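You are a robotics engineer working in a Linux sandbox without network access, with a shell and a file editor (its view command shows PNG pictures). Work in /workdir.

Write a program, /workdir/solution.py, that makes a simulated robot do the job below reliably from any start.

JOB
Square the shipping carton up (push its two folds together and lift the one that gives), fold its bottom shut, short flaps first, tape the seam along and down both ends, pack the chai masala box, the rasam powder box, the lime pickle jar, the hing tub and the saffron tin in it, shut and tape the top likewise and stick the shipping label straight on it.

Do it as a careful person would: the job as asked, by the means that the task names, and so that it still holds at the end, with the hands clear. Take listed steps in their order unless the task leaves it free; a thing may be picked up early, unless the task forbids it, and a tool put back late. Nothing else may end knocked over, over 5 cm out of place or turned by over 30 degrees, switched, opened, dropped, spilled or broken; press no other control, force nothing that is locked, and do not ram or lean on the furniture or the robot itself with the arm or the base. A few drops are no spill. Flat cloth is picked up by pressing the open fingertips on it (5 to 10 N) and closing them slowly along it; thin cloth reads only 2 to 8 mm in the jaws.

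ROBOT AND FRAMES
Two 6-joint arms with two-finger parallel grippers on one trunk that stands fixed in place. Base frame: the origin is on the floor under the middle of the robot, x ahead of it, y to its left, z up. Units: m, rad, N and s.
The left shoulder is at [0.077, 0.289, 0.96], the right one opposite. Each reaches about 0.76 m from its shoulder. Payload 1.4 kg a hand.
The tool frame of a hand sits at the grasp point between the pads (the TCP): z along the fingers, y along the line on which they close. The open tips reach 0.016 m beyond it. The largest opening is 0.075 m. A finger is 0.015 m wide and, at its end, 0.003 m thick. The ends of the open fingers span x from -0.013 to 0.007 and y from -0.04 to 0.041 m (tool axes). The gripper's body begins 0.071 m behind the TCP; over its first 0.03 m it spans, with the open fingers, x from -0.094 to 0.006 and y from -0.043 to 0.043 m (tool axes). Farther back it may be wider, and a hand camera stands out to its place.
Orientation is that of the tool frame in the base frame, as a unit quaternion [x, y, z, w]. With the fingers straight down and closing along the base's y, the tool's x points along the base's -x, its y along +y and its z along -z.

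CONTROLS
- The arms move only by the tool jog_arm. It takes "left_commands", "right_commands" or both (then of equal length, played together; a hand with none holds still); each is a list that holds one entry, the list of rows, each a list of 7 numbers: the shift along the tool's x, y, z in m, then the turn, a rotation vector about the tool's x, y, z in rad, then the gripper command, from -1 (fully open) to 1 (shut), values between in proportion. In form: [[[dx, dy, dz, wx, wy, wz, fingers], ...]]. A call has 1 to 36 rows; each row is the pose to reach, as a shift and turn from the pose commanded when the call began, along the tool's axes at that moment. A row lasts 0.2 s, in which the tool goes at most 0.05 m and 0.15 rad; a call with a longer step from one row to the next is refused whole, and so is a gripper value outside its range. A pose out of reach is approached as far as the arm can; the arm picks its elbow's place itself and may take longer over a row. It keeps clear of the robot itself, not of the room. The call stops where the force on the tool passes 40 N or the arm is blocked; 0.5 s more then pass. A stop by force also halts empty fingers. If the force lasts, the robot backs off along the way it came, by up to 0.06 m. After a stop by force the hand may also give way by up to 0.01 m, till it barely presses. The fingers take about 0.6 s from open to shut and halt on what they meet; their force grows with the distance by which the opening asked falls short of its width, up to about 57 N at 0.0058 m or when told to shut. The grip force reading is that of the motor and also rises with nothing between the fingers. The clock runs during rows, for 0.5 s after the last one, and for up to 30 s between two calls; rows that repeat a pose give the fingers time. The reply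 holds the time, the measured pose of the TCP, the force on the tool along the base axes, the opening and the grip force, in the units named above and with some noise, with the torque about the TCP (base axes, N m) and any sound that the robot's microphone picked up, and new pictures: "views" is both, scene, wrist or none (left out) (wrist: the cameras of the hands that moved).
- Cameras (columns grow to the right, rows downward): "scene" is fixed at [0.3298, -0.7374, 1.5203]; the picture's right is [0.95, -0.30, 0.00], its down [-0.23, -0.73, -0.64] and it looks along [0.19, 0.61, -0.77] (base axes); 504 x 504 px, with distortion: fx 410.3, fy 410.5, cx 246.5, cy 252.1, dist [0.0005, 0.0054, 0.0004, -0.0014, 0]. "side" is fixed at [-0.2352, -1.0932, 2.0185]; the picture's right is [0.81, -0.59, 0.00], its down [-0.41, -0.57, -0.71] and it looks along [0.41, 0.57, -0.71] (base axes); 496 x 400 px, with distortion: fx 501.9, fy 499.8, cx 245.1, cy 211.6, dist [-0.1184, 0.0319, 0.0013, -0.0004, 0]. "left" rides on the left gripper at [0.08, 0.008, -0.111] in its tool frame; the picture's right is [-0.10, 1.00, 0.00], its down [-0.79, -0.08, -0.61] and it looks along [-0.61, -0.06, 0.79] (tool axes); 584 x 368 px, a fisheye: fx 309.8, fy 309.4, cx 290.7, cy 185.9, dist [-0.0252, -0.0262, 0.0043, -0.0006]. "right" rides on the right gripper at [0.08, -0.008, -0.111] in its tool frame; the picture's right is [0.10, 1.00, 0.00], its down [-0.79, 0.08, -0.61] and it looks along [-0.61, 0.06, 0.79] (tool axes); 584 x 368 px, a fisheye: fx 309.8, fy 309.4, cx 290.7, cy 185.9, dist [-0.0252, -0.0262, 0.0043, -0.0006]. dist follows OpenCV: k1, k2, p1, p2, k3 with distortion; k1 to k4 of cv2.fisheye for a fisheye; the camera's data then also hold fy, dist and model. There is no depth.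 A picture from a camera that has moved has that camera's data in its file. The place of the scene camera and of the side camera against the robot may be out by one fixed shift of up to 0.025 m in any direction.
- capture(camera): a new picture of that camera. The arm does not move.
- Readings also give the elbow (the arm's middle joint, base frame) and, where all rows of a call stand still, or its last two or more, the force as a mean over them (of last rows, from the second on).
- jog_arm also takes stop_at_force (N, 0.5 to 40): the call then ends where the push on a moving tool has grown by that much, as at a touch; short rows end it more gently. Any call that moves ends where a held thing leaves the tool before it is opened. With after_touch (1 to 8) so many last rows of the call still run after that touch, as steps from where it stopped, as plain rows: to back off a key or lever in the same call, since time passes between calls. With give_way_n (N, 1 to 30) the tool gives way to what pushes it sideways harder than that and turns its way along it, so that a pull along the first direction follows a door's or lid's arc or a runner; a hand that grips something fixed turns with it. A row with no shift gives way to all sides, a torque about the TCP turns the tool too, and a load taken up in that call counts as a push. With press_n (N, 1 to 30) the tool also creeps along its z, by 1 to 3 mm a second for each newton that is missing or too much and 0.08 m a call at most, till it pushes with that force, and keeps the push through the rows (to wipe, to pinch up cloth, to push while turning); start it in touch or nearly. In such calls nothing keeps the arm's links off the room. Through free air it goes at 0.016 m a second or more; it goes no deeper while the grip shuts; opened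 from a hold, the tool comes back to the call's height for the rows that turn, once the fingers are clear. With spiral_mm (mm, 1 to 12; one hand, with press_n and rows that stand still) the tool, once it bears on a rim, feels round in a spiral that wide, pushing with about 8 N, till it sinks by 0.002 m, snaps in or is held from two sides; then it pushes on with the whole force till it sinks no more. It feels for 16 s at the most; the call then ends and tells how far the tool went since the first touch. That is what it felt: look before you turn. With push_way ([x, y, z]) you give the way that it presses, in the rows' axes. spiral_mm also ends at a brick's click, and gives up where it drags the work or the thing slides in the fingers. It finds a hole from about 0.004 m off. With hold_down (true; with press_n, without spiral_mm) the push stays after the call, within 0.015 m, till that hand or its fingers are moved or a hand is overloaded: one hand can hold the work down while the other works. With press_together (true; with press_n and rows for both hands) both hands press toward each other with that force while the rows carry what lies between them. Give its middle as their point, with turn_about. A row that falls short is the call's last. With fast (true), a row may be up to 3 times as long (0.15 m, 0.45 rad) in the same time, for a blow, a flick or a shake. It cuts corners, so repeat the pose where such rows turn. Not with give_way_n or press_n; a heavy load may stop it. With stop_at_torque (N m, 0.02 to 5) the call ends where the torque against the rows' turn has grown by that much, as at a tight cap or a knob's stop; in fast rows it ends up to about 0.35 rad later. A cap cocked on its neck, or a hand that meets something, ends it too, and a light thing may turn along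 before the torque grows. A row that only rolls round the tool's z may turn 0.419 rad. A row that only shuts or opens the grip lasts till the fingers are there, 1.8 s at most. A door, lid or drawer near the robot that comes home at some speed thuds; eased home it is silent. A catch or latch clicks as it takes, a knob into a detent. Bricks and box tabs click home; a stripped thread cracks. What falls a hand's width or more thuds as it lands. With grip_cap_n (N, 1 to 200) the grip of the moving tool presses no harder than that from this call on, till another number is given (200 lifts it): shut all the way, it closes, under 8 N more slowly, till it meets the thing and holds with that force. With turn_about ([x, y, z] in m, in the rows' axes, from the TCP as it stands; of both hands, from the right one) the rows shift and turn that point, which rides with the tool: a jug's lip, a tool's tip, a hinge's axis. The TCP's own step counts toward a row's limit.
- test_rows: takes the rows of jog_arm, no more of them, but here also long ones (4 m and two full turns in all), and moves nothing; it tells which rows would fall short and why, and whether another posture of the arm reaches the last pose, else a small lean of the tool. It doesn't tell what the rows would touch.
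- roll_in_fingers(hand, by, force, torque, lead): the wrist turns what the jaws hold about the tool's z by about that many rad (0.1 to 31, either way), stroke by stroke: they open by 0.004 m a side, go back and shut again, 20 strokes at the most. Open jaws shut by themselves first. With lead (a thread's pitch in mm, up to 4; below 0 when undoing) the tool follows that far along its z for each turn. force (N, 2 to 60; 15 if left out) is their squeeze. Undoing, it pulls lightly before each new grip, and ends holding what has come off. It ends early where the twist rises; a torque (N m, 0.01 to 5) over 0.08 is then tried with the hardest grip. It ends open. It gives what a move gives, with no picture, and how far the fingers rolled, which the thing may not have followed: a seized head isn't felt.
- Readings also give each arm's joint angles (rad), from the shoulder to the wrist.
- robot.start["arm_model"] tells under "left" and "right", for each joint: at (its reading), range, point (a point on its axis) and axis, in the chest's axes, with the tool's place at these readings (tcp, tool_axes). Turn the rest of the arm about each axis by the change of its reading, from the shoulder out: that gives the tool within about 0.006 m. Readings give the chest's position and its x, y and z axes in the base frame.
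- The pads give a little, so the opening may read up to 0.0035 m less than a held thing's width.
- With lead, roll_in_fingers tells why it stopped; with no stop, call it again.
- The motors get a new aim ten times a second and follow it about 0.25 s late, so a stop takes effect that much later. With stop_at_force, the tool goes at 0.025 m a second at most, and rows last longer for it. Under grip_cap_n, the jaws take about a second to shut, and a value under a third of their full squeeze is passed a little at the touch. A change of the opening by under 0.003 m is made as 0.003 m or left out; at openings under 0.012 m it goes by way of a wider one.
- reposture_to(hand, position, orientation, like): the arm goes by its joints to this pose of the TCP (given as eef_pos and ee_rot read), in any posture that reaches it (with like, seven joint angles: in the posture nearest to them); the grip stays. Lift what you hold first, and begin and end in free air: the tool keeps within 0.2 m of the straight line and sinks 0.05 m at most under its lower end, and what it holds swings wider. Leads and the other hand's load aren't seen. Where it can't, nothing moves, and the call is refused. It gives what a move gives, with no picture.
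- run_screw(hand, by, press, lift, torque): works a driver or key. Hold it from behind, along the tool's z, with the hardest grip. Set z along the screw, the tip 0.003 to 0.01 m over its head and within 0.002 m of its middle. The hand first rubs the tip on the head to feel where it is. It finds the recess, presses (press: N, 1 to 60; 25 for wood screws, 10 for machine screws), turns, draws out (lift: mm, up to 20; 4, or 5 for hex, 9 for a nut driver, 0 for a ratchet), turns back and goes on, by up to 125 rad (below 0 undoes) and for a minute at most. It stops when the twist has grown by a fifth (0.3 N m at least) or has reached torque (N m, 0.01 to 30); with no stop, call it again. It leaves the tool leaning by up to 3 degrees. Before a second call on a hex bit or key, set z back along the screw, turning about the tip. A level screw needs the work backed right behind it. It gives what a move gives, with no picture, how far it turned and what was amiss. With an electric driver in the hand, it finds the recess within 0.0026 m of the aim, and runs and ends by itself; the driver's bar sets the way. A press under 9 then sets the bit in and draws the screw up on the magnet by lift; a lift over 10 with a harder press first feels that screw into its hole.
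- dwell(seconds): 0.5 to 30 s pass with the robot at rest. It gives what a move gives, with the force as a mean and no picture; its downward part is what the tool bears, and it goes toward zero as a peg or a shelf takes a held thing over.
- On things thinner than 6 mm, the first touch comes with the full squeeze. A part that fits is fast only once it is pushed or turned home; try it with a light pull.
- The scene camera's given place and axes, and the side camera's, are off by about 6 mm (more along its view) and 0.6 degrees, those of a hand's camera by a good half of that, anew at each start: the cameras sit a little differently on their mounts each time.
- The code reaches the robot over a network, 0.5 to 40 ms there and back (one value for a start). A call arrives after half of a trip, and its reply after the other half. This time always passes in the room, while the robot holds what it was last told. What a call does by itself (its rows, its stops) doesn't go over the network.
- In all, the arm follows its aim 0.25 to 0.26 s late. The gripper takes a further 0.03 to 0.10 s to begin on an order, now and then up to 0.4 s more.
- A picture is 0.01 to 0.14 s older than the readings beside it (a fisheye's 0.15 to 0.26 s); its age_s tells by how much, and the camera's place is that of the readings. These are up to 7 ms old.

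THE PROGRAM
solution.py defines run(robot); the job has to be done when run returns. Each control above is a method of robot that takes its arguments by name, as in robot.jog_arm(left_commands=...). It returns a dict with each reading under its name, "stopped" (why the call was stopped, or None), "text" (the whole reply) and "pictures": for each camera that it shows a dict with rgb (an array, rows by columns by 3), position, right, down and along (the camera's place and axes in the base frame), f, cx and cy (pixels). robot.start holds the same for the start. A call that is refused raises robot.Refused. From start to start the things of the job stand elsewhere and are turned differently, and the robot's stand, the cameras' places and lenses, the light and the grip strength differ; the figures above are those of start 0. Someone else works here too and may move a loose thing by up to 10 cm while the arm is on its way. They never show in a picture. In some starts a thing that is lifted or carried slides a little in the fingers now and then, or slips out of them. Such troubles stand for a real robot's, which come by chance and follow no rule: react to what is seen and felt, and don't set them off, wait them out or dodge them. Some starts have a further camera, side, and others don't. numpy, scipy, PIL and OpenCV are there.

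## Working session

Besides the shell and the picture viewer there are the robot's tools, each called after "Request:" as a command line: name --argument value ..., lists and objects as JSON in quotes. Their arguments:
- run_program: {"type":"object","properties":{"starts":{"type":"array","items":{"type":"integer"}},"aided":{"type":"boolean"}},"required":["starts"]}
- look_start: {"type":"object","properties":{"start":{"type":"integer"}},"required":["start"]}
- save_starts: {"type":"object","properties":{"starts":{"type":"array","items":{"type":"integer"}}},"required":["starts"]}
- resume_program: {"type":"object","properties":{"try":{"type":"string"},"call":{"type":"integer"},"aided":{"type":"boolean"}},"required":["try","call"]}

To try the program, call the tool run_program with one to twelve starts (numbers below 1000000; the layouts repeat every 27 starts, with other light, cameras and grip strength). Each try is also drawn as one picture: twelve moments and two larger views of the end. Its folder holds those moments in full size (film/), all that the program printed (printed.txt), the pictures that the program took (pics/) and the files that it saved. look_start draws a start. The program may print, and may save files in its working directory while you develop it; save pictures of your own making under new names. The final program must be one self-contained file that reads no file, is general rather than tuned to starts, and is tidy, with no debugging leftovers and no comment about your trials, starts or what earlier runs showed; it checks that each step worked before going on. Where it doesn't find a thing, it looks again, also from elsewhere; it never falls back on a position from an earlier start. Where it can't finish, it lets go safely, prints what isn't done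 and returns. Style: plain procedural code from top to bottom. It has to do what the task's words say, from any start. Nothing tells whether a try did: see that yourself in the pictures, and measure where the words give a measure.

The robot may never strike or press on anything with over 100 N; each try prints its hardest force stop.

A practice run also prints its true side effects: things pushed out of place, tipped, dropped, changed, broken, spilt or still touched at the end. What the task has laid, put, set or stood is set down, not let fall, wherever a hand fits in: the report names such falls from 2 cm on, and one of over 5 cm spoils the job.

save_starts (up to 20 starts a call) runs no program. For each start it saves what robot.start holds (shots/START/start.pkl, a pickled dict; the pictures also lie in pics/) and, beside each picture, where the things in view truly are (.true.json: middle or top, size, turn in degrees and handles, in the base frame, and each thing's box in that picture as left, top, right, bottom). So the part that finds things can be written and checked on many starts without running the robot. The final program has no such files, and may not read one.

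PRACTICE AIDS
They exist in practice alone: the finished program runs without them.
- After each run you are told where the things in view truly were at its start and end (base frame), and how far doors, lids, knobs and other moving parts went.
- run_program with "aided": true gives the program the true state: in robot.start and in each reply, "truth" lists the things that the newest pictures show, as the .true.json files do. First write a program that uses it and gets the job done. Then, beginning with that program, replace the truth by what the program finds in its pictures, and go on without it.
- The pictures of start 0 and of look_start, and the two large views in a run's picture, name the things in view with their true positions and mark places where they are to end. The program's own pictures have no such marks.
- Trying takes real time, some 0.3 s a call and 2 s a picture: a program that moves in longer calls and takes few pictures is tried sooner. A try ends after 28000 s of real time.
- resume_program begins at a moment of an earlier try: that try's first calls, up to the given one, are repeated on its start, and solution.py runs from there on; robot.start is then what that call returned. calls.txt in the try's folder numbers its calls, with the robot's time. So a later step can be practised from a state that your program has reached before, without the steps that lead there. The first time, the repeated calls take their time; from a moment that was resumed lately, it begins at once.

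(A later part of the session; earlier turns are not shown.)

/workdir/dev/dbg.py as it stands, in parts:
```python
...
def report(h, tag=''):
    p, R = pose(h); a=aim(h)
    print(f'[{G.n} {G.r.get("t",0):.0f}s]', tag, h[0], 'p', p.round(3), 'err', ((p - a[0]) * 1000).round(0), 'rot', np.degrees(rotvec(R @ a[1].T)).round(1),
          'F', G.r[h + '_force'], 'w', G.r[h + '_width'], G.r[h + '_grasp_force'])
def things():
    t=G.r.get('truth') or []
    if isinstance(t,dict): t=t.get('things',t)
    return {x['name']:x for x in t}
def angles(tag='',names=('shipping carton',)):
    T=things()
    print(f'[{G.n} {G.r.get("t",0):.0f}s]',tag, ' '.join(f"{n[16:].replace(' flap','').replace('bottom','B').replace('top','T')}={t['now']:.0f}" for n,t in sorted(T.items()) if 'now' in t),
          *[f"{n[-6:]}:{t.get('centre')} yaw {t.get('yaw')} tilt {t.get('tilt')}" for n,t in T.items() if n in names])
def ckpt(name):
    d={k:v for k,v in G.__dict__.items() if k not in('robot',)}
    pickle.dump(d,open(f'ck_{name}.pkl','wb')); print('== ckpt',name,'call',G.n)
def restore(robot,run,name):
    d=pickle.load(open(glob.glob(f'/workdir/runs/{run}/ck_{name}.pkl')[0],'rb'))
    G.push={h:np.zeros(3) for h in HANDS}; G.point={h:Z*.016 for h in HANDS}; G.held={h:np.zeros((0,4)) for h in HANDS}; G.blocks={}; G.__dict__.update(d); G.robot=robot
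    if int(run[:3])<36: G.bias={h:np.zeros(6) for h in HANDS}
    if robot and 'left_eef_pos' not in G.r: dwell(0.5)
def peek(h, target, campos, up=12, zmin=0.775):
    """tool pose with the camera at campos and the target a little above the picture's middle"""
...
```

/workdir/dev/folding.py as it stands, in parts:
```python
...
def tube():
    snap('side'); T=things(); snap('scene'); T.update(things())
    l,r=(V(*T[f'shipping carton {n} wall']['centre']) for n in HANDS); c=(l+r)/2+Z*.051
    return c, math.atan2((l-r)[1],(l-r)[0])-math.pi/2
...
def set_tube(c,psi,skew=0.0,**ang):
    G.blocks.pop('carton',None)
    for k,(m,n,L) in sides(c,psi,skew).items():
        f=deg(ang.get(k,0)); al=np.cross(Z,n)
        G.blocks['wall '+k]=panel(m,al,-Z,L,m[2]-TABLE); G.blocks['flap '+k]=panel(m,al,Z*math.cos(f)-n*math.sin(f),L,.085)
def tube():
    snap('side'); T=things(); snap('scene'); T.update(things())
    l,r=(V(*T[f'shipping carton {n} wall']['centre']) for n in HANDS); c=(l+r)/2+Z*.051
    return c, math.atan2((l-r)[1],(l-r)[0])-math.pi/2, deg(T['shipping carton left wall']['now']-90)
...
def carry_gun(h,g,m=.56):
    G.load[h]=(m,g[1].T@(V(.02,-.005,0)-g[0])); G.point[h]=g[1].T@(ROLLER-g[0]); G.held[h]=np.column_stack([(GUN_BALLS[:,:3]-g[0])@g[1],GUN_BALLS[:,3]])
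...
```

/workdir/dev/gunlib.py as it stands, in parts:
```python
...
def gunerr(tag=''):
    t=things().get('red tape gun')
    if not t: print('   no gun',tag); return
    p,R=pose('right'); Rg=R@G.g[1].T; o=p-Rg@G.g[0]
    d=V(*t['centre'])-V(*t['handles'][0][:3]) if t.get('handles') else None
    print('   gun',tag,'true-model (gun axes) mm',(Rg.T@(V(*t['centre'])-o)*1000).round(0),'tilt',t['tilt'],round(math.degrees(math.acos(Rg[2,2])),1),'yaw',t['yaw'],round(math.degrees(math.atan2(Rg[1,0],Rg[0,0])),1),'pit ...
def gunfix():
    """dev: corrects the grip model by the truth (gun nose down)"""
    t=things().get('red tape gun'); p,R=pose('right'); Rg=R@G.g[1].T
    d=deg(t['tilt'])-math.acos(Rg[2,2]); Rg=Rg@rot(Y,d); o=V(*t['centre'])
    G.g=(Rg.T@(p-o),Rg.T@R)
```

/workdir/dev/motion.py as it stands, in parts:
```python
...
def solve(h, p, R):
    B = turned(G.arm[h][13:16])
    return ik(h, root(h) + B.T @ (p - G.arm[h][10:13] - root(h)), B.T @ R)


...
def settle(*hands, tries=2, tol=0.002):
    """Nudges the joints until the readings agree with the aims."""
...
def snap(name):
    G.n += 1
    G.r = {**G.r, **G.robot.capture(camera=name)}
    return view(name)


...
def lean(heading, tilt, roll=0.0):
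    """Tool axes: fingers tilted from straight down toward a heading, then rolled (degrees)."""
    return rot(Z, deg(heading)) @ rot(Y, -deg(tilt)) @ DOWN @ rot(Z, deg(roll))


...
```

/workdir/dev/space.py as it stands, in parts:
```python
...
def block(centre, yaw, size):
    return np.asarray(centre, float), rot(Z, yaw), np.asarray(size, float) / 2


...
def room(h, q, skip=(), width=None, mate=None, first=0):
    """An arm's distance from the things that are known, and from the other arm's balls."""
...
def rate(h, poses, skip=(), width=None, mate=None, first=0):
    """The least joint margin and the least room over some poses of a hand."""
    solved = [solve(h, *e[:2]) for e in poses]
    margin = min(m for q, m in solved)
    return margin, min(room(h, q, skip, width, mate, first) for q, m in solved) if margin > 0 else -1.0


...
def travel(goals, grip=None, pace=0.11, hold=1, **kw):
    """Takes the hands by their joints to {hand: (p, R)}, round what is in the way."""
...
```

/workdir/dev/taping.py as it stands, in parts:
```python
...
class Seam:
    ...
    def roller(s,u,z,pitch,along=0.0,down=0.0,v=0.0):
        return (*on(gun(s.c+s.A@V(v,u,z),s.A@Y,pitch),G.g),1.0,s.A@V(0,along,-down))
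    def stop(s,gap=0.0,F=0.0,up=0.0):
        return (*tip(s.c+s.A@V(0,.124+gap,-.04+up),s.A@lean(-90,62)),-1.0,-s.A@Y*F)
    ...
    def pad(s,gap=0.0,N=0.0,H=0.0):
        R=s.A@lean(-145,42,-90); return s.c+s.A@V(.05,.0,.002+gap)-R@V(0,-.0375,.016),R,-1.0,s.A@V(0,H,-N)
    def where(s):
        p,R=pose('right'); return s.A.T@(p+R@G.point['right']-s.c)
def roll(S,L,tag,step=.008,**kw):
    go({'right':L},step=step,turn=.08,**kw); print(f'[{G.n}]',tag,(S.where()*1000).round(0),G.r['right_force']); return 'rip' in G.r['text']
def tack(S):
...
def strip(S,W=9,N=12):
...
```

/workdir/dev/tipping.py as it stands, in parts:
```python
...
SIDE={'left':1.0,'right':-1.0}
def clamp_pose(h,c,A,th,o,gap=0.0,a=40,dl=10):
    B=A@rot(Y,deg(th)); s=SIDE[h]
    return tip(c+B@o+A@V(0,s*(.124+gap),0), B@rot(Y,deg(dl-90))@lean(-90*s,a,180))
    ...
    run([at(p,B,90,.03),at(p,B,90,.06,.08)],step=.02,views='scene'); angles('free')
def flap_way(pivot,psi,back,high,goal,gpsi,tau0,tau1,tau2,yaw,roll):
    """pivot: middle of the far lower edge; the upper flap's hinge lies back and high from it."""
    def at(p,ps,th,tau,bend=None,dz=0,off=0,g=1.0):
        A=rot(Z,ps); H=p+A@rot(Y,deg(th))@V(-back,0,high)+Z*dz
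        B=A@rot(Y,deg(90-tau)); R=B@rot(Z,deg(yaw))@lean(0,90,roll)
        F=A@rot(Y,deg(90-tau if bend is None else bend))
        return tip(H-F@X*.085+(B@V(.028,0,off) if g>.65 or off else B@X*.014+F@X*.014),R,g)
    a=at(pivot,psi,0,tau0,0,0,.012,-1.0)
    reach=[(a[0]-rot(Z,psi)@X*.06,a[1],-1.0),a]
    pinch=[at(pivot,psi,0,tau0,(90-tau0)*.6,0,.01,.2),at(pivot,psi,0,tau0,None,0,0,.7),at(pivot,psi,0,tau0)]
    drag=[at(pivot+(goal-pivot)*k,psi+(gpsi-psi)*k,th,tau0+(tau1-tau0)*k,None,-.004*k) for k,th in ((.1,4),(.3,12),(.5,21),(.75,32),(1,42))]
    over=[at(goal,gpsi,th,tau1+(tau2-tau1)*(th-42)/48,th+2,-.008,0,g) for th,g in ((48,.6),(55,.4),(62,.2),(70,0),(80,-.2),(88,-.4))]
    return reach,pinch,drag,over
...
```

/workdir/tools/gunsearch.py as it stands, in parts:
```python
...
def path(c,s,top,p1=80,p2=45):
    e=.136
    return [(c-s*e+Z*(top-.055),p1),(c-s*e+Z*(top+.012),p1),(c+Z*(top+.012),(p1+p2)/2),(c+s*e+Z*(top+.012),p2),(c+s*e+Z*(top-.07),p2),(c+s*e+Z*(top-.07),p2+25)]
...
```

View /workdir/runs/062_start5/film.png

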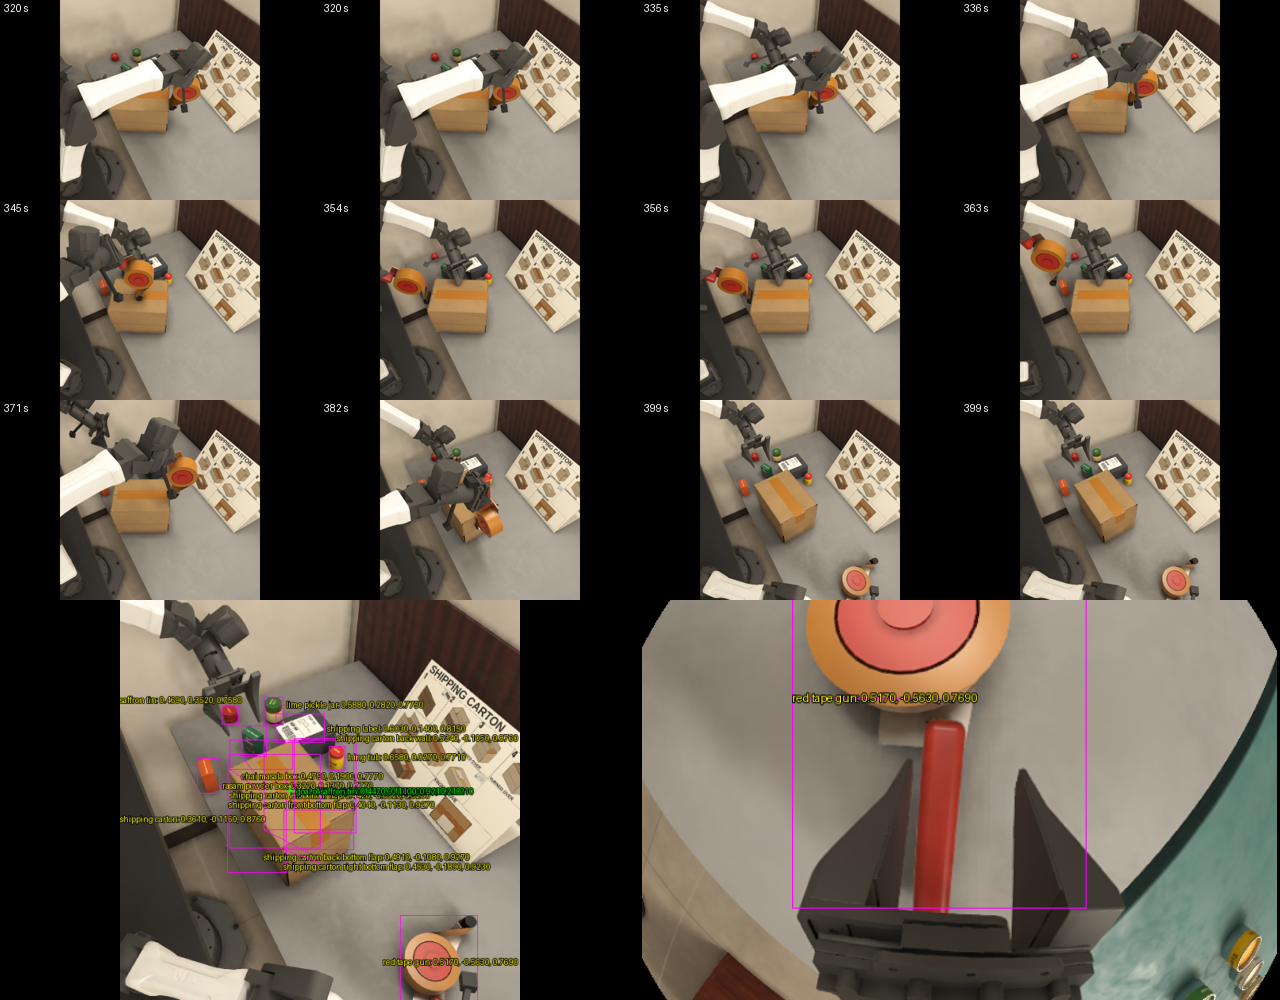

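```bash
cd /workdir && for r in 054 055 059 060 061; do echo "== $r"; grep -E "heard|^\[[0-9]+\] " runs/${r}_start5/printed.txt | cut -c1-110; done; cat runs/059_start5/solution.py
```

```text
== 054
   note 127 ['heard: rip']
   note 128 ['heard: rip, rip']
   note 130 ['heard: rip']
   note 135 ['heard: snap, rip, rip, rip']
   note 139 ['heard: snap']
== 055
psi78 [ -4. -10.  18.] -3 heard: rip
lift [ -3. -89.  56.] 0 heard: snap
restart [ -4. -55.  18.] -2 heard: rip
psi145 [  3. -61.  18.] 5 heard: snap
lift [ -3. -90.  57.] 0 heard: rip
v0.03 [ 21. -35.  17.] -2 heard: rip
lift [  -1. -109.   59.] 1 heard: snap
== 059
[140] on wall [  -2. -127.  -57.] [8.7, -3.9, -3.7] [-6.3, 3.7, 5.7]
   note 141 ['heard: rip']
[141] wall [  -4. -126.  -11.] [7.1, -3.4, -6.2]
[142] ease [  -1. -138.   -0.] [-7.4, 0.9, -8.1] [1.7, -1.4, -1.3]
   note 143 ['heard: rip, rip']
[143] corner [-10. -62.  11.] [5.0, -1.4, 6.6]
   note 146 ['heard: rip, rip, rip, rip, rip']
[146] top [-2. 99. 12.] [1.6, -0.4, 6.0]
[151] over [ -1. 148. -23.] [0.6, -0.4, -1.3]
[152] on wall 2 [ -7. 128. -24.] [-1.1, 0.7, -1.8] [4.1, -4.5, 2.8]
[153] down [-25. 108. -58.] [-3.7, 1.4, -2.7]
[154] ease [ -5. 134. -57.] [2.0, -4.7, -4.6] [-2.7, 1.7, 0.2]
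[157] off [ -0. 168.  55.] [-2.2, -3.1, -8.6]
   note 158 ['heard: snap']
[158] back [ -11. -149.   28.] [-6.7, 0.3, -9.8]
== 060
[141] on wall [   1. -125.  -54.] [11.5, -3.2, -1.8]
   note 142 ['heard: rip']
[142] wall [  -1. -124.  -10.] [4.8, -4.4, -8.4]
[143] ease [  -1. -135.   -2.] [-6.7, 1.0, -9.4]
   note 144 ['heard: rip, rip, rip']
[144] corner [-9.  8. 11.] [4.2, 0.7, 4.9]
[145] F1 [-0. 32. 16.] [3.5, 1.7, -0.9]
[146] F2 [-1. 56. 15.] [3.0, 2.4, 0.2]
[147] F3 [-3. 75. 15.] [0.8, -1.2, 0.3]
[148] F4 [-1. 99. 15.] [1.3, -0.4, 1.3]
   note 149 ['heard: snap, rip']
[149] over [  4. 144. -10.] [1.0, -0.7, -0.7]
[150] on wall 2 [  8. 134. -10.] [-7.9, 7.4, -2.1]
[151] down [  9. 134. -56.] [-8.6, 3.5, -1.1]
[152] ease [  6. 137. -54.] [2.0, -4.5, -5.8]
[153] off [ -2. 168.  70.] [-2.7, -3.1, -7.9]
   note 156 ['heard: snap']
[156] back [  -7. -146.   37.] [-5.4, -0.4, -10.3]
== 061
[141] on wall [   0. -117.  -57.] [13.4, -5.5, -0.8]
   note 142 ['heard: rip']
[142] wall [  -8. -111.  -17.] [8.5, -5.4, -7.9]
[143] ease [  -0. -136.    1.] [-6.4, 1.2, -9.2]
   note 144 ['heard: rip, rip, rip']
[144] corner [-10.   5.  11.] [4.1, 0.4, 6.2]
   note 145 ['heard: rip, rip, rip']
[145] top [-4. 98. 12.] [1.6, -0.9, 4.9]
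[146] over [  5. 145. -13.] [0.1, 0.2, -1.4]
[147] on wall 2 [  5. 127. -12.] [-8.8, 8.5, -2.5]
[148] down [  4. 126. -52.] [-11.6, 4.7, -0.9]
[149] ease [  5. 138. -53.] [1.7, -4.6, -4.7]
   note 150 ['heard: snap']
[150] off [ -1. 167. 100.] [-2.2, -2.6, -9.9]
[153] back [  -6. -145.   38.] [-7.0, 1.0, -11.4]
import sys; sys.path.insert(0, '/workdir/dev')
from taping import *
def run(robot):
    restore(robot,'058_start5','turned'); S=Seam(*G.box); gunfix(); carry_gun('right',G.g,.36)
    strip(S); ckpt('taped')
```

```bash
cd /workdir && cat > tools/s1.py <<'EOF'
import sys; sys.path.insert(0,'/workdir/dev')
from taping import *
restore(None,'062_start5','taped'); S=Seam(*G.box); print(G.box); set_tube(S.c,S.psi,0,left=90,right=90,far=90,near=90)
for pitch in (10,15,20,25,30,35,40,45):
    for u,z in ((.10,.014),(.134,-.012),(.134,-.065)):
        p=S.roller(u,z,pitch); q,m=solve('right',*p[:2]); print(pitch,u,z,round(m,2),q.round(2),round(room('right',q,('gun',),first=22),3),p[0].round(3))
EOF
python3 tools/s1.py
```

```text
(array([ 0.4274, -0.1055,  0.927 ]), 1.0297442586766545)
10 0.1 0.014 0.39 [ 1.72  0.13  2.5  -0.86  2.72 -1.23] 0.0 [0.182 0.05  1.006]
10 0.134 -0.012 0.31 [ 1.8   0.29  2.43 -0.9   2.8  -1.18] 0.0 [0.153 0.067 0.98 ]
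10 0.134 -0.065 0.31 [ 1.8   0.5   2.46 -1.14  2.8  -1.18] 0.0 [0.153 0.067 0.927]
15 0.1 0.014 0.42 [ 1.7   0.01  2.46 -0.63  2.68 -1.09] 0.0 [0.188 0.047 1.022]
15 0.134 -0.012 0.34 [ 1.78  0.16  2.4  -0.67  2.76 -1.03] 0.0 [0.158 0.064 0.996]
15 0.134 -0.065 0.34 [ 1.78  0.35  2.46 -0.92  2.76 -1.03] 0.0 [0.158 0.064 0.943]
20 0.1 0.014 0.47 [ 1.67 -0.08  2.41 -0.43  2.63 -0.97] 0.0 [0.194 0.043 1.038]
20 0.134 -0.012 0.39 [ 1.76  0.06  2.37 -0.47  2.72 -0.9 ] 0.0 [0.165 0.06  1.012]
20 0.134 -0.065 0.39 [ 1.76  0.22  2.46 -0.72  2.72 -0.9 ] 0.0 [0.165 0.06  0.959]
25 0.1 0.014 0.53 [ 1.63 -0.16  2.36 -0.26  2.57 -0.86] 0.0 [0.202 0.038 1.053]
25 0.134 -0.012 0.45 [ 1.73 -0.03  2.34 -0.31  2.66 -0.79] 0.0 [0.173 0.055 1.027]
25 0.134 -0.065 0.44 [ 1.73  0.11  2.45 -0.56  2.66 -0.79] 0.0 [0.173 0.055 0.974]
30 0.1 0.014 0.6 [ 1.59 -0.23  2.31 -0.12  2.5  -0.77] 0.0 [0.211 0.032 1.067]
30 0.134 -0.012 0.51 [ 1.69 -0.11  2.3  -0.17  2.6  -0.7 ] 0.0 [0.182 0.05  1.041]
30 0.134 -0.065 0.51 [ 1.69  0.    2.44 -0.42  2.6  -0.7 ] 0.0 [0.182 0.05  0.988]
35 0.1 0.014 0.68 [ 1.53 -0.28  2.26  0.01  2.43 -0.69] 0.0 [0.221 0.026 1.08 ]
35 0.134 -0.012 0.58 [ 1.64 -0.18  2.27 -0.05  2.52 -0.62] 0.0 [0.192 0.044 1.054]
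35 0.134 -0.065 0.58 [ 1.64 -0.09  2.42 -0.29  2.52 -0.62] 0.0 [0.192 0.044 1.001]
40 0.1 0.014 0.77 [ 1.47 -0.33  2.21  0.11  2.33 -0.63] 0.0 [0.232 0.02  1.093]
40 0.134 -0.012 0.67 [ 1.58 -0.24  2.24  0.05  2.44 -0.56] 0.0 [0.203 0.037 1.067]
40 0.134 -0.065 0.65 [ 1.58 -0.17  2.4  -0.19  2.44 -0.56] 0.0 [0.203 0.037 1.014]
45 0.1 0.014 0.87 [ 1.39 -0.36  2.15  0.2   2.23 -0.57] 0.0 [0.244 0.013 1.103]
45 0.134 -0.012 0.76 [ 1.51 -0.29  2.2   0.13  2.34 -0.5 ] -0.0 [0.215 0.03  1.077]
45 0.134 -0.065 0.67 [ 1.51 -0.25  2.38 -0.1   2.34 -0.5 ] 0.0 [0.215 0.03  1.024]
```

```bash
cd /workdir && cat > solution.py <<'EOF'
import sys; sys.path.insert(0, '/workdir/dev')
from taping import *
def run(robot):
    restore(robot,'058_start5','turned'); S=Seam(*G.box); gunfix(); carry_gun('right',G.g,.36); W=9;N=12
    at=S.roller; set_tube(S.c,S.psi,0,left=90,right=90,far=90,near=90)
    go({'left':[S.stop(.03),S.stop(.04,0,.05)],'right':[at(-.155,-.06,85)]*2},step=.015); 
    travel({'left':S.pad(.03)},grip=-1.0); settle('left','right'); G.point['left']=V(0,-.0375,.016)
    go({'left':[S.pad(.002),S.pad(0,N/2),S.pad(0,N),S.pad(0,N)]},step=.01); report('left'); pad=S.pad; G.box0=(S.c,S.psi)
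    c,psi,_=tube(); S=Seam(c,psi); at=S.roller; S.pad=pad; print(c,psi)
    def both(R,L,tag,**kw):
        go({'right':R,'left':L},step=.008,turn=.08,**kw); print(f'[{G.n}]',tag,(S.where()*1000).round(0),G.r['right_force'])
    both([at(-.138,-.06,85),at(-.134,-.06,85,1)]+[at(-.134,-.06,85,W*k) for k in (.4,.7,1,1)],[S.pad(0,N)]*2+[S.pad(0,N,-W*k*.35) for k in (.4,.7,1,1)],'on wall')
    roll(S,[at(-.134,-.018,82,W,-1)],'wall')
    both([at(-.134,-.016,82,W/2),at(-.136,-.012,80),at(-.14,-.008,80)],[S.pad(0,N,-W*.17),S.pad(0,N)],'ease')
    roll(S,[at(-.138,.024,74),at(-.095,.024,74),at(-.095,.014,74,0,5),at(-.095,.014,74,0,10),at(-.07,.014,72,1,10),at(0,.014,65,1,10)],'corner')
    roll(S,[at(.05,.014,55,1,10),at(.10,.014,44,1,10)],'top',views='scene'); G.box=(c,psi); ckpt('top'); gunerr()
    roll(S,[at(.10,.014,42,0,4),at(.105,.024,38),at(.148,.02,30,v=-.008),at(.148,-.024,30,v=-.008)],'over',views='scene'); gunerr()
    for k in (.1,.4,.7,1):
        both([at(.134,-.024,30,-W*k,v=-.008)],[S.pad(0,N,W*k*.35)],'on wall 2')
    roll(S,[at(.134,-.065,30,-W,1,v=-.008)],'down',views='scene'); angles()
    both([at(.134,-.062,30,-W/2),at(.136,-.062,30),at(.145,-.062,30)],[S.pad(0,N,W*.17),S.pad(0,N)],'ease')
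    roll(S,[at(.17,-.05,50),at(.17,.09,70)],'off',.015,views='scene')
    go({'left':[S.pad(0,N/2),S.pad(),S.pad(.04)]},step=.02); G.point['left']=Z*.016; travel({'left':(V(.42,.2,1.0),lean(-30,45))},grip=-1.0)
    roll(S,[at(0,.06,70),at(-.15,.03,70)],'back',.02,views='scene')
    travel({'left':peek('left',S.c+S.A@V(0,.12,-.02),S.c+S.A@V(.03,.3,.12))}); snap('left')
EOF
```

```text
(no output)
```

Request:
resume_program --try "058_start5" --call 135 --aided true

```text
start 5: the program ran to its end; ended at 374 s after 25 calls; force stops 0; side effects: order gun is still touched; picture: runs/063_start5/film.png
truly, at the start (base frame, m): shipping carton middle [0.478, -0.105, 0.742], turned -90.0 degrees; chai masala box middle [0.479, 0.19, 0.777], turned -68.0 degrees; shipping carton inside top [0.433, -0.105, 0.828], turned -90.0 degrees; rasam powder box middle [0.333, 0.112, 0.777], turned 81.0 degrees; lime pickle jar middle [0.588, 0.282, 0.775], turned -138.0 degrees; hing tub middle [0.658, 0.027, 0.771], turned -71.0 degrees; saffron tin middle [0.469, 0.352, 0.758], turned 96.0 degrees; shipping label middle [0.603, 0.14, 0.815], turned -90.0 degrees; shipping carton left bottom flap middle [0.388, -0.07, 0.749], turned to 0.0 degrees (shut 90.0, open 0.0); shipping carton front bottom flap middle [0.384, -0.105, 0.742], turned to 0.0 degrees (shut 90.0, open 0.0); shipping carton left wall middle [0.478, -0.07, 0.749], turned to 2.0 degrees (shut 90.0, open 0.0); shipping carton back bottom flap middle [0.384, -0.275, 0.752], turned to 0.0 degrees (shut 90.0, open 0.0); shipping carton right bottom flap middle [0.388, -0.31, 0.745], turned to -0.0 degrees (shut 90.0, open 0.0); shipping carton back wall middle [0.478, -0.275, 0.752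], turned to 178.0 degrees (shut 90.0, open 0.0); label feeder middle [0.629, 0.14, 0.777], turned -90.0 degrees; shipping carton left top flap middle [0.568, -0.07, 0.749], turned to 0.0 degrees (shut 90.0, open 0.0)
truly, at the end (base frame, m): shipping carton middle [0.38, -0.177, 0.876], turned -32.0 degrees; chai masala box middle [0.479, 0.19, 0.777], turned -68.0 degrees; shipping carton inside top [0.426, -0.103, 0.921], turned -32.0 degrees; rasam powder box middle [0.322, 0.137, 0.777], turned 82.0 degrees; lime pickle jar middle [0.588, 0.282, 0.775], turned -138.0 degrees; hing tub middle [0.658, 0.027, 0.771], turned -71.0 degrees; saffron tin middle [0.469, 0.352, 0.758], turned 96.0 degrees; shipping label middle [0.603, 0.14, 0.815], turned -90.0 degrees; red tape gun middle [0.567, -0.187, 1.147], turned -26.0 degrees; shipping carton left wall middle [0.323, -0.039, 0.876], turned to 89.4 degrees (shut 90.0, open 0.0); shipping carton left bottom flap middle [0.359, -0.062, 0.923], turned to 89.9 degrees (shut 90.0, open 0.0); shipping carton left top flap middle [0.323, -0.039, 0.787], turned to -0.0 degrees (shut 90.0, open 0.0); shipping carton back bottom flap middle [0.45, -0.067, 0.927], turned to 90.2 degrees (shut 90.0, open 0.0); shipping carton front bottom flap middle [0.403, -0.14, 0.927], turned to 90.2 degrees (shut 90.0, open 0.0); shipping carton back wall middle [0.473, -0.03, 0.876], turned to 90.6 degrees (shut 90.0, open 0.0); shipping carton right bottom flap middle [0.493, -0.145, 0.923], turned to 89.9 degrees (shut 90.0, open 0.0)
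truly, parts that move: shipping carton left bottom flap turns from 90 (shut) to 0 (open) degrees: 0 at the start, 0 to 89.9 on the way, 89.9 at the end; shipping carton front bottom flap turns from 90 (shut) to 0 (open) degrees: 0 at the start, 0 to 90.2 on the way, 90.2 at the end; shipping carton left wall turns from 90 (shut) to 0 (open) degrees: 2 at the start, 2 to 89.5 on the way, 89.4 at the end; shipping carton back bottom flap turns from 90 (shut) to 0 (open) degrees: 0 at the start, 0 to 90.2 on the way, 90.2 at the end; shipping carton right bottom flap turns from 90 (shut) to 0 (open) degrees: -0 at the start, -0 to 89.9 on the way, 89.9 at the end; shipping carton back wall turns from 90 (shut) to 0 (open) degrees: 178 at the start, 90.5 to 178 on the way, 90.6 at the end; shipping carton left top flap turns from 90 (shut) to 0 (open) degrees: 0 at the start, 0 to 0 on the way, -0 at the end; shipping carton right wall turns from 90 (shut) to 0 (open) degrees: 89.5 at the start, 89.4 to 89.5 on the way, 89.4 at the end
[140 332s]  l p [ 0.45  -0.016  0.912] err [-9.  3. -4.] rot [-0.5  1.5 -0.3] F [2.7, -0.1, 16.7] w 0.0751 0.5
[ 0.4274 -0.1035  0.927 ] 1.0297442586766545
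[143] on wall [  -2. -122.  -56.] [11.2, -4.5, -1.8]
   note 144 ['heard: rip']
[144] wall [  -8. -119.  -14.] [7.2, -6.2, -8.7]
[145] ease [  -1. -139.    3.] [-7.3, 1.7, -8.3]
   note 146 ['heard: rip, rip, rip']
[146] corner [-9.  5. 11.] [2.9, 0.1, 7.6]
   note 147 ['heard: rip, rip, rip']
[147] top [-2. 98. 12.] [1.3, -1.1, 5.7]
== ckpt top call 147
   gun  true-model (gun axes) mm [-0. -2. -3.] tilt 90 90.1 yaw -31.0 -30.5 pitch 43 handle [93. 21.  1.]
   stopped: None ["right hand out of reach, approached as far as the arm can: row 11 (row 11: the arm would meet the robot's body; short by 0.008 m and 0.017 rad)"]
   note 148 ["right hand out of reach, approached as far as the arm can: row 11 (row 11: the arm would meet the robot's body; short by 0.008 m and 0.017 rad)"]
[148] over [ -0. 135.  33.] [1.3, 0.1, -1.0]
   gun  true-model (gun axes) mm [-1. -7. -4.] tilt 93 93.1 yaw -29.0 -29.1 pitch 30 handle [93. 20.  0.]
[149] on wall 2 [  0. 121.  34.] [-2.7, 3.1, -3.9]
[150] on wall 2 [ -3. 111.  40.] [-2.1, 5.5, -2.4]
[151] on wall 2 [-19.  90.  50.] [-2.4, 4.5, -3.6]
[152] on wall 2 [-34.  73.  63.] [-1.6, 4.8, -3.3]
   note 153 ['heard: snap']
[153] down [-41.  66.  20.] [-1.6, -0.8, -1.8]
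[153 358s]  back B=90 back T=-2 back wall=90 front B=90 left B=90 left wall=90 right B=90 carton:[0.38, -0.176, 0.876] yaw -32.0 tilt 90
[154] ease [ -0. 115.  16.] [2.3, -5.1, -2.5]
[155] off [  2. 161. 150.] [-1.7, -2.0, -10.1]
[158] back [   6. -159.   77.] [-7.1, 0.7, -10.8]
```

```bash
cd /workdir && cat > solution.py <<'EOF'
import sys; sys.path.insert(0, '/workdir/dev')
from taping import *
def run(robot):
    restore(robot,'063_start5','top'); S=Seam(*G.box); S.pad=Seam(*G.box0).pad; at=S.roller; W=9;N=12
    def both(R,L,tag,**kw):
        go({'right':R,'left':L},step=.008,turn=.08,**kw); print(f'[{G.n}]',tag,(S.where()*1000).round(0),G.r['right_force'])
    roll(S,[at(.114,.014,42,1,10)],'edge')
    roll(S,[at(.114,.014,42,0,4),at(.116,.02,40),at(.145,.018,40,v=-.004),at(.145,-.02,40,v=-.008)],'over',views='scene'); gunerr()
    for k in (.1,.4,.7,1):
        both([at(.134,-.02,40,-W*k,v=-.008)],[S.pad(0,N,W*k*.35)],'on wall 2')
    gunerr()
    roll(S,[at(.134,-.065,40,-W,1,v=-.008)],'down',views='scene'); angles()
    both([at(.134,-.062,40,-W/2),at(.136,-.062,40),at(.145,-.062,40)],[S.pad(0,N,W*.17),S.pad(0,N)],'ease')
    roll(S,[at(.16,-.05,50),at(.16,.09,70)],'off',.015,views='scene')
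    go({'left':[S.pad(0,N/2),S.pad(),S.pad(.04)]},step=.02); G.point['left']=Z*.016; travel({'left':(V(.42,.2,1.0),lean(-30,45))},grip=-1.0)
    roll(S,[at(0,.06,70),at(-.15,.03,70)],'back',.02,views='scene')
    travel({'left':peek('left',S.c+S.A@V(0,.12,-.02),S.c+S.A@V(.03,.3,.12))}); snap('left')
EOF
```

```text
(no output)
```

Request:
resume_program --try "063_start5" --call 147 --aided true

```text
start 5: the program ran to its end; ended at 375 s after 14 calls; force stops 0; side effects: order gun is still touched; picture: runs/064_start5/film.png
truly, at the start (base frame, m): shipping carton middle [0.478, -0.105, 0.742], turned -90.0 degrees; chai masala box middle [0.479, 0.19, 0.777], turned -68.0 degrees; shipping carton inside top [0.433, -0.105, 0.828], turned -90.0 degrees; rasam powder box middle [0.333, 0.112, 0.777], turned 81.0 degrees; lime pickle jar middle [0.588, 0.282, 0.775], turned -138.0 degrees; hing tub middle [0.658, 0.027, 0.771], turned -71.0 degrees; saffron tin middle [0.469, 0.352, 0.758], turned 96.0 degrees; shipping label middle [0.603, 0.14, 0.815], turned -90.0 degrees; shipping carton left bottom flap middle [0.388, -0.07, 0.749], turned to 0.0 degrees (shut 90.0, open 0.0); shipping carton front bottom flap middle [0.384, -0.105, 0.742], turned to 0.0 degrees (shut 90.0, open 0.0); shipping carton left wall middle [0.478, -0.07, 0.749], turned to 2.0 degrees (shut 90.0, open 0.0); shipping carton back bottom flap middle [0.384, -0.275, 0.752], turned to 0.0 degrees (shut 90.0, open 0.0); shipping carton right bottom flap middle [0.388, -0.31, 0.745], turned to -0.0 degrees (shut 90.0, open 0.0); shipping carton back wall middle [0.478, -0.275, 0.752], turned to 178.0 degrees (shut 90.0, open 0.0); label feeder middle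 [0.629, 0.14, 0.777], turned -90.0 degrees; shipping carton left top flap middle [0.568, -0.07, 0.749], turned to 0.0 degrees (shut 90.0, open 0.0)
truly, at the end (base frame, m): shipping carton middle [0.392, -0.183, 0.876], turned -29.0 degrees; chai masala box middle [0.479, 0.19, 0.777], turned -68.0 degrees; shipping carton inside top [0.433, -0.107, 0.921], turned -29.0 degrees; rasam powder box middle [0.322, 0.137, 0.777], turned 82.0 degrees; lime pickle jar middle [0.588, 0.282, 0.775], turned -138.0 degrees; hing tub middle [0.658, 0.027, 0.771], turned -71.0 degrees; saffron tin middle [0.469, 0.352, 0.758], turned 96.0 degrees; shipping label middle [0.603, 0.14, 0.815], turned -90.0 degrees; red tape gun middle [0.55, -0.185, 1.101], turned -28.0 degrees; shipping carton left wall middle [0.327, -0.049, 0.876], turned to 89.5 degrees (shut 90.0, open 0.0); shipping carton left bottom flap middle [0.365, -0.07, 0.923], turned to 89.9 degrees (shut 90.0, open 0.0); shipping carton left top flap middle [0.327, -0.049, 0.787], turned to -0.0 degrees (shut 90.0, open 0.0); shipping carton back bottom flap middle [0.455, -0.069, 0.927], turned to 90.2 degrees (shut 90.0, open 0.0); shipping carton front bottom flap middle [0.412, -0.145, 0.927], turned to 90.2 degrees (shut 90.0, open 0.0); shipping carton back wall middle [0.476, -0.031, 0.876], turned to 90.5 degrees (shut 90.0, open 0.0); shipping carton right bottom flap middle [0.503, -0.145, 0.923], turned to 89.9 degrees (shut 90.0, open 0.0)
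truly, parts that move: shipping carton left bottom flap turns from 90 (shut) to 0 (open) degrees: 0 at the start, 0 to 89.9 on the way, 89.9 at the end; shipping carton front bottom flap turns from 90 (shut) to 0 (open) degrees: 0 at the start, 0 to 90.2 on the way, 90.2 at the end; shipping carton left wall turns from 90 (shut) to 0 (open) degrees: 2 at the start, 2 to 89.5 on the way, 89.5 at the end; shipping carton back bottom flap turns from 90 (shut) to 0 (open) degrees: 0 at the start, 0 to 90.2 on the way, 90.2 at the end; shipping carton right bottom flap turns from 90 (shut) to 0 (open) degrees: -0 at the start, -0 to 89.9 on the way, 89.9 at the end; shipping carton back wall turns from 90 (shut) to 0 (open) degrees: 178 at the start, 90.5 to 178 on the way, 90.5 at the end; shipping carton left top flap turns from 90 (shut) to 0 (open) degrees: 0 at the start, 0 to 0 on the way, -0 at the end; shipping carton right wall turns from 90 (shut) to 0 (open) degrees: 89.5 at the start, 89.5 to 89.5 on the way, 89.5 at the end
   note 148 ['heard: rip']
[148] edge [ -1. 113.  13.] [1.6, -2.1, 4.4]
[149] over [ -4. 138. -12.] [0.2, -0.3, -1.5]
   gun  true-model (gun axes) mm [-0. -6. -4.] tilt 92 92.2 yaw -29.0 -29.1 pitch 38 handle [93. 20.  1.]
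[150] on wall 2 [  0. 135. -12.] [-2.7, 5.9, -1.3]
[151] on wall 2 [ -0. 134. -12.] [-4.6, 6.1, -2.0]
   note 152 ['heard: rip']
[152] on wall 2 [ -2. 130. -11.] [-7.2, 6.9, -3.9]
[153] on wall 2 [ -6. 123. -10.] [-9.5, 8.1, -2.8]
   gun  true-model (gun axes) mm [-3. -8. -6.] tilt 91 90.7 yaw -29.0 -29.6 pitch 36 handle [93. 18. -2.]
   note 154 ['heard: rip']
[154] down [ -5. 122. -55.] [-9.9, 3.4, -1.0]
[154 359s]  back B=90 back T=0 back wall=90 front B=90 left B=90 left wall=90 right B=90 carton:[0.392, -0.182, 0.876] yaw -29.0 tilt 90
[155] ease [  4. 135. -53.] [2.8, -4.0, -6.4]
   note 156 ['heard: snap']
[156] off [ -0. 158. 101.] [-2.8, -2.5, -8.6]
[159] back [  -4. -147.   38.] [-5.2, 1.0, -8.5]
```

```bash
cd /workdir && ls runs/064_start5/pics | tail -4; cp $(ls runs/064_start5/pics/*left.png | tail -1) v/a.png
```

```text
206_scene.json
206_scene.png
208_left.json
208_left.png
```

View /workdir/v/a.png

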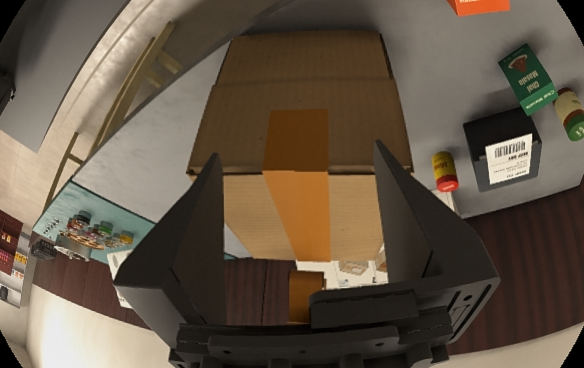

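```bash
cd /workdir
python3 - <<'EOF'
import re
s=open('/workdir/dev/tipping.py').read()
a=s.index('def clamp_pose'); b=s.index('def flap_way')
s=s[:a]+'''CLAMP={'left':(55,30,0),'right':(45,15,180)}
def clamp_pose(h,c,A,th,gap=0.0,F=0.0):
    B=A@rot(Y,deg(th)); s=SIDE[h]; a,dl,roll=CLAMP[h]
    return (*tip(c+A@V(0,s*(.124+gap),0), B@rot(Y,deg(dl-90))@lean(-90*s,a,roll)),-.6,-s*F*A@Y)
def tip_over(c,psi,far,low,goal,gpsi,F=10):
    A=rot(Z,psi)
    at=lambda c,A,th,gap=0.0,up=0,F=0: {h:clamp_pose(h,c+Z*up,A,th,gap,F) for h in HANDS}
    def run(S,**kw): go({h:[s[h] for s in S] for h in HANDS},**kw)
    S=[]
    for th in (0,15,30,45,60,75,90):
        k=th/90; B=rot(Z,psi+(gpsi-psi)*k)
        p=c+(V(*goal,0)-c)*k; p[2]=TABLE+far*math.sin(deg(th))+low*math.cos(deg(th))+.015
        S.append(at(p,B,th,F=F))
    for h in HANDS: print(h,[np.round(rate(h,[s[h]],[n for n in G.blocks if n[:4] in('wall','flap','cart')]),3).tolist() for s in [at(c,A,0,.03)]+S])
    travel(at(c,A,0,.03),grip=-0.6); settle(*HANDS)
    run([at(c,A,0,0),at(c,A,0,F=F/2),at(c,A,0,F=F),at(c,A,0,F=F)],step=.008,views='scene'); angles('clamped')
    for h in HANDS: report(h)
    run(S[:4],step=.015,turn=.09,views='scene'); angles('45')
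    run(S[4:],step=.015,turn=.09,views='scene'); angles('90')
    for h in HANDS: report(h)
    p[2]-=.019
    run([at(p,B,90,F=F)]*2,step=.006,views='scene'); angles('down')
    run([at(p,B,90,F=F/2),at(p,B,90),at(p,B,90,.03),at(p,B,90,.04,.03)],step=.015,views='scene'); angles('free')
'''+s[b:]
open('/workdir/dev/tipping.py','w').write(s)
EOF
cat > solution.py <<'EOF'
import sys; sys.path.insert(0, '/workdir/dev')
from taping import *
def centre():
    T={}
    for n in ('side','scene'): snap(n); T.update(things())
    print({n[16:]:(t['centre'],t.get('yaw'),t.get('tilt')) for n,t in T.items() if n.startswith('shipping carton')})
    return T
def run(robot):
    restore(robot,'062_start5','down'); c,psi=G.box; set_tube(c,psi,0,left=90,right=90,far=90,near=90)
    tip_over(c-Z*.051,psi,.087,.136,(.45,-.13),0); centre()
    for n in [n for n in G.blocks if n[:5] in ('wall ','flap ')]: G.blocks.pop(n)
    G.blocks['carton']=block((.45-.0425,-.13,.827),0,(.187,.244,.174)); ckpt('side')
    tip_over(V(.45,-.13,.827),0,.055,.087,(.45,-.13),0); centre(); ckpt('up')
EOF
```

```text
(no output)
```

Request:
resume_program --try "062_start5" --call 169 --aided true

```text
start 5: the program ran to its end; ended at 436 s after 20 calls; force stops 0; side effects: none; picture: runs/065_start5/film.png
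truly, at the start (base frame, m): shipping carton middle [0.478, -0.105, 0.742], turned -90.0 degrees; chai masala box middle [0.479, 0.19, 0.777], turned -68.0 degrees; shipping carton inside top [0.433, -0.105, 0.828], turned -90.0 degrees; rasam powder box middle [0.333, 0.112, 0.777], turned 81.0 degrees; lime pickle jar middle [0.588, 0.282, 0.775], turned -138.0 degrees; hing tub middle [0.658, 0.027, 0.771], turned -71.0 degrees; saffron tin middle [0.469, 0.352, 0.758], turned 96.0 degrees; shipping label middle [0.603, 0.14, 0.815], turned -90.0 degrees; shipping carton left bottom flap middle [0.388, -0.07, 0.749], turned to 0.0 degrees (shut 90.0, open 0.0); shipping carton front bottom flap middle [0.384, -0.105, 0.742], turned to 0.0 degrees (shut 90.0, open 0.0); shipping carton left wall middle [0.478, -0.07, 0.749], turned to 2.0 degrees (shut 90.0, open 0.0); shipping carton back bottom flap middle [0.384, -0.275, 0.752], turned to 0.0 degrees (shut 90.0, open 0.0); shipping carton right bottom flap middle [0.388, -0.31, 0.745], turned to -0.0 degrees (shut 90.0, open 0.0); shipping carton back wall middle [0.478, -0.275, 0.752], turned to 178.0 degrees (shut 90.0, open 0.0); label feeder middle [0.629, 0.14, 0.777], turned -90.0 degrees; shipping carton left top flap middle [0.568, -0.07, 0.749], turned to 0.0 degrees (shut 90.0, open 0.0)
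truly, at the end (base frame, m): shipping carton middle [0.458, -0.122, 0.915], turned -90.0 degrees; chai masala box middle [0.481, 0.193, 0.777], turned -74.0 degrees; rasam powder box middle [0.322, 0.137, 0.777], turned 82.0 degrees; lime pickle jar middle [0.588, 0.282, 0.775], turned -138.0 degrees; hing tub middle [0.658, 0.027, 0.771], turned -71.0 degrees; saffron tin middle [0.469, 0.352, 0.758], turned 96.0 degrees; shipping label middle [0.603, 0.14, 0.815], turned -90.0 degrees; shipping carton left wall middle [0.458, -0.001, 0.828], turned to 89.4 degrees (shut 90.0, open 0.0); shipping carton right wall middle [0.458, -0.245, 0.828], turned to 89.4 degrees (shut 90.0, open 0.0); shipping carton left top flap middle [0.368, -0.001, 0.828], turned to -0.0 degrees (shut 90.0, open 0.0); shipping carton right bottom flap middle [0.505, -0.202, 0.828], turned to 89.8 degrees (shut 90.0, open 0.0); shipping carton right top flap middle [0.368, -0.244, 0.829], turned to 0.5 degrees (shut 90.0, open 0.0); shipping carton left bottom flap middle [0.505, -0.045, 0.829], turned to 89.8 degrees (shut 90.0, open 0.0); shipping carton front bottom flap middle [0.509, -0.123, 0.872], turned to 90.1 degrees (shut 90.0, open 0.0); shipping carton back bottom flap middle [0.509, -0.124, 0.785], turned to 90.0 degrees (shut 90.0, open 0.0); shipping carton back wall middle [0.458, -0.124, 0.742], turned to 90.6 degrees (shut 90.0, open 0.0)
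truly, parts that move: shipping carton left bottom flap turns from 90 (shut) to 0 (open) degrees: 0 at the start, 0 to 90 on the way, 89.8 at the end; shipping carton front bottom flap turns from 90 (shut) to 0 (open) degrees: 0 at the start, 0 to 90.2 on the way, 90.1 at the end; shipping carton left wall turns from 90 (shut) to 0 (open) degrees: 2 at the start, 2 to 89.5 on the way, 89.4 at the end; shipping carton back bottom flap turns from 90 (shut) to 0 (open) degrees: 0 at the start, 0 to 90.2 on the way, 90 at the end; shipping carton right bottom flap turns from 90 (shut) to 0 (open) degrees: -0 at the start, -0 to 90 on the way, 89.8 at the end; shipping carton back wall turns from 90 (shut) to 0 (open) degrees: 178 at the start, 90.5 to 178 on the way, 90.6 at the end; shipping carton left top flap turns from 90 (shut) to 0 (open) degrees: 0 at the start, 0 to 0 on the way, -0 at the end; shipping carton right wall turns from 90 (shut) to 0 (open) degrees: 89.5 at the start, 89.4 to 89.5 on the way, 89.4 at the end
lap': ([0.48, -0.204, 0.828], None, None), 'left top flap': ([0.345, -0.002, 0.828], None, None), 'left bottom flap': ([0.481, -0.046, 0.829], None, None), 'right top flap': ([0.342, -0.245, 0.829], None, None), 'front bottom flap': ([0.484, -0.124, 0.872], None, None), 'back bottom flap': ([0.484, -0.126, 0.785], None, None), 'front top flap': ([0.34, -0.123, 0.915], None, None)}
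== ckpt side call 179
left [[0.297, -0.003], [0.386, 0.013], [0.747, 0.025], [0.921, 0.03], [0.811, 0.028], [0.697, 0.019], [0.586, 0.004], [0.484, -0.01]]
right [[0.318, 0.036], [0.336, 0.051], [0.46, 0.068], [0.546, 0.08], [0.636, 0.087], [0.719, 0.088], [0.525, 0.083], [0.256, 0.051]]
[183 428s] clamped back B=90 back wall=90 front B=90 left B=90 left T=-0 left wall=90 right B=90 right T=0 right wall=90 carton:[0.435, -0.125, 0.915] yaw -91.0 tilt 180
[183 428s]  l p [0.434 0.011 0.824] err [-8.  4. -8.] rot [0.4 1.6 0.3] F [-1.7, 10.5, 3.2] w 0.0602 0.0
[183 428s]  r p [ 0.444 -0.261  0.84 ] err [ 5.  4. 11.] rot [ 0.2 -3.5  0.6] F [0.7, -10.4, 1.9] w 0.0597 0.1
[184 430s] 45 back B=90 front B=90 front T=1 left B=90 left T=-0 left wall=90 right B=90 right T=0 right wall=90 carton:[0.458, -0.122, 0.924] yaw -90.0 tilt 174
[185 433s] 90 back B=90 back wall=90 front B=90 left B=90 left T=-0 left wall=90 right B=90 right T=0 right wall=90 carton:[0.461, -0.126, 0.915] yaw -90.0 tilt 180
[185 433s]  l p [0.452 0.01  0.826] err [-2.  3.  8.] rot [-2.5 -0.4  0.1] F [-6.9, 7.9, 3.3] w 0.0599 0.2
[185 433s]  r p [ 0.471 -0.261  0.848] err [18.  4. 27.] rot [ 3.4 -5.2 -0.8] F [-5.0, -7.3, 3.4] w 0.0597 0.0
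[186 434s] down back B=90 back wall=91 front B=90 left B=90 left T=-0 left wall=90 right B=90 right T=0 right wall=90 carton:[0.459, -0.124, 0.915] yaw -91.0 tilt 180
[187 436s] free back B=90 back wall=91 front B=90 left B=90 left T=-0 left wall=89 right B=90 right T=0 right wall=89 carton:[0.458, -0.122, 0.915] yaw -90.0 tilt 180
{'': ([0.458, -0.122, 0.915], -90.0, 180), 'left wall': ([0.458, -0.001, 0.828], None, None), 'right wall': ([0.458, -0.245, 0.828], None, None), 'left top flap': ([0.368, -0.001, 0.828], None, None), 'right bottom flap': ([0.505, -0.202, 0.828], None, None), 'right top flap': ([0.368, -0.244, 0.829], None, None), 'left bottom flap': ([0.505, -0.045, 0.829], None, None), 'front bottom flap': ([0.509, -0.123, 0.872], None, None), 'back bottom flap': ([0.509, -0.124, 0.785], None, None), 'back wall': ([0.458, -0.124, 0.742], None, None)}
== ckpt up call 189
```

```bash
cd /workdir && head -14 runs/065_start5/printed.txt | cut -c1-260
```

```text
left [[0.439, 0.039], [0.536, 0.065], [0.714, 0.082], [0.931, 0.089], [0.831, 0.085], [0.705, 0.071], [0.589, 0.046], [0.483, 0.015]]
right [[0.308, 0.091], [0.38, 0.106], [0.452, 0.128], [0.542, 0.142], [0.634, 0.147], [0.625, 0.141], [0.391, 0.121], [0.178, 0.085]]
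[173 407s] clamped back B=90 front B=90 left B=90 left T=-0 left wall=90 right B=90 right T=0 right wall=90 carton:[0.365, -0.118, 0.877] yaw -85.0 tilt 90
[173 407s]  l p [0.424 0.025 0.878] err [-6.  0. -2.] rot [-0.3  1.4 -0.1] F [-3.9, 11.9, 2.1] w 0.0599 0.4
[173 407s]  r p [ 0.453 -0.245  0.894] err [ 8.  2. 15.] rot [ 0.4 -3.  -0. ] F [2.4, -10.2, -0.6] w 0.0597 0.1
[174 410s] 45 back B=90 front B=90 left B=90 left T=-0 left wall=90 right B=90 right T=0 right wall=90 carton:[0.386, -0.118, 0.959] yaw -89.0 tilt 134
[175 412s] 90 back B=90 back wall=90 front B=90 left B=90 left T=-0 left wall=90 right B=90 right T=0 right wall=90 carton:[0.435, -0.125, 0.919] yaw -90.0 tilt 178
[175 412s]  l p [0.444 0.01  0.85 ] err [-11.   3.   0.] rot [-0.9  1.1 -0.5] F [-8.6, 9.0, 1.7] w 0.0602 0.0
[175 412s]  r p [ 0.462 -0.261  0.864] err [ 9.  5. 11.] rot [ 1.5 -4.1  0.9] F [-5.8, -5.9, -0.6] w 0.0597 0.1
[176 414s] down back B=90 back wall=90 front B=90 left B=90 left T=-0 left wall=90 right B=90 right T=0 right wall=90 carton:[0.434, -0.126, 0.915] yaw -91.0 tilt 180
[177 416s] free back B=90 front B=90 front T=1 left B=90 left T=-0 left wall=90 right B=90 right T=0 right wall=90 carton:[0.434, -0.124, 0.915] yaw -91.0 tilt 180
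{'': ([0.434, -0.124, 0.915], -91.0, 180), 'left wall': ([0.435, -0.003, 0.828], None, None), 'right wall': ([0.432, -0.246, 0.828], None, None), 'right bottom flap': ([0.48, -0.204, 0.828], None, None), 'left top flap': ([0.345, -0.002, 0.828], None, None), '
== ckpt side call 179
left [[0.297, -0.003], [0.386, 0.013], [0.747, 0.025], [0.921, 0.03], [0.811, 0.028], [0.697, 0.019], [0.586, 0.004], [0.484, -0.01]]
```

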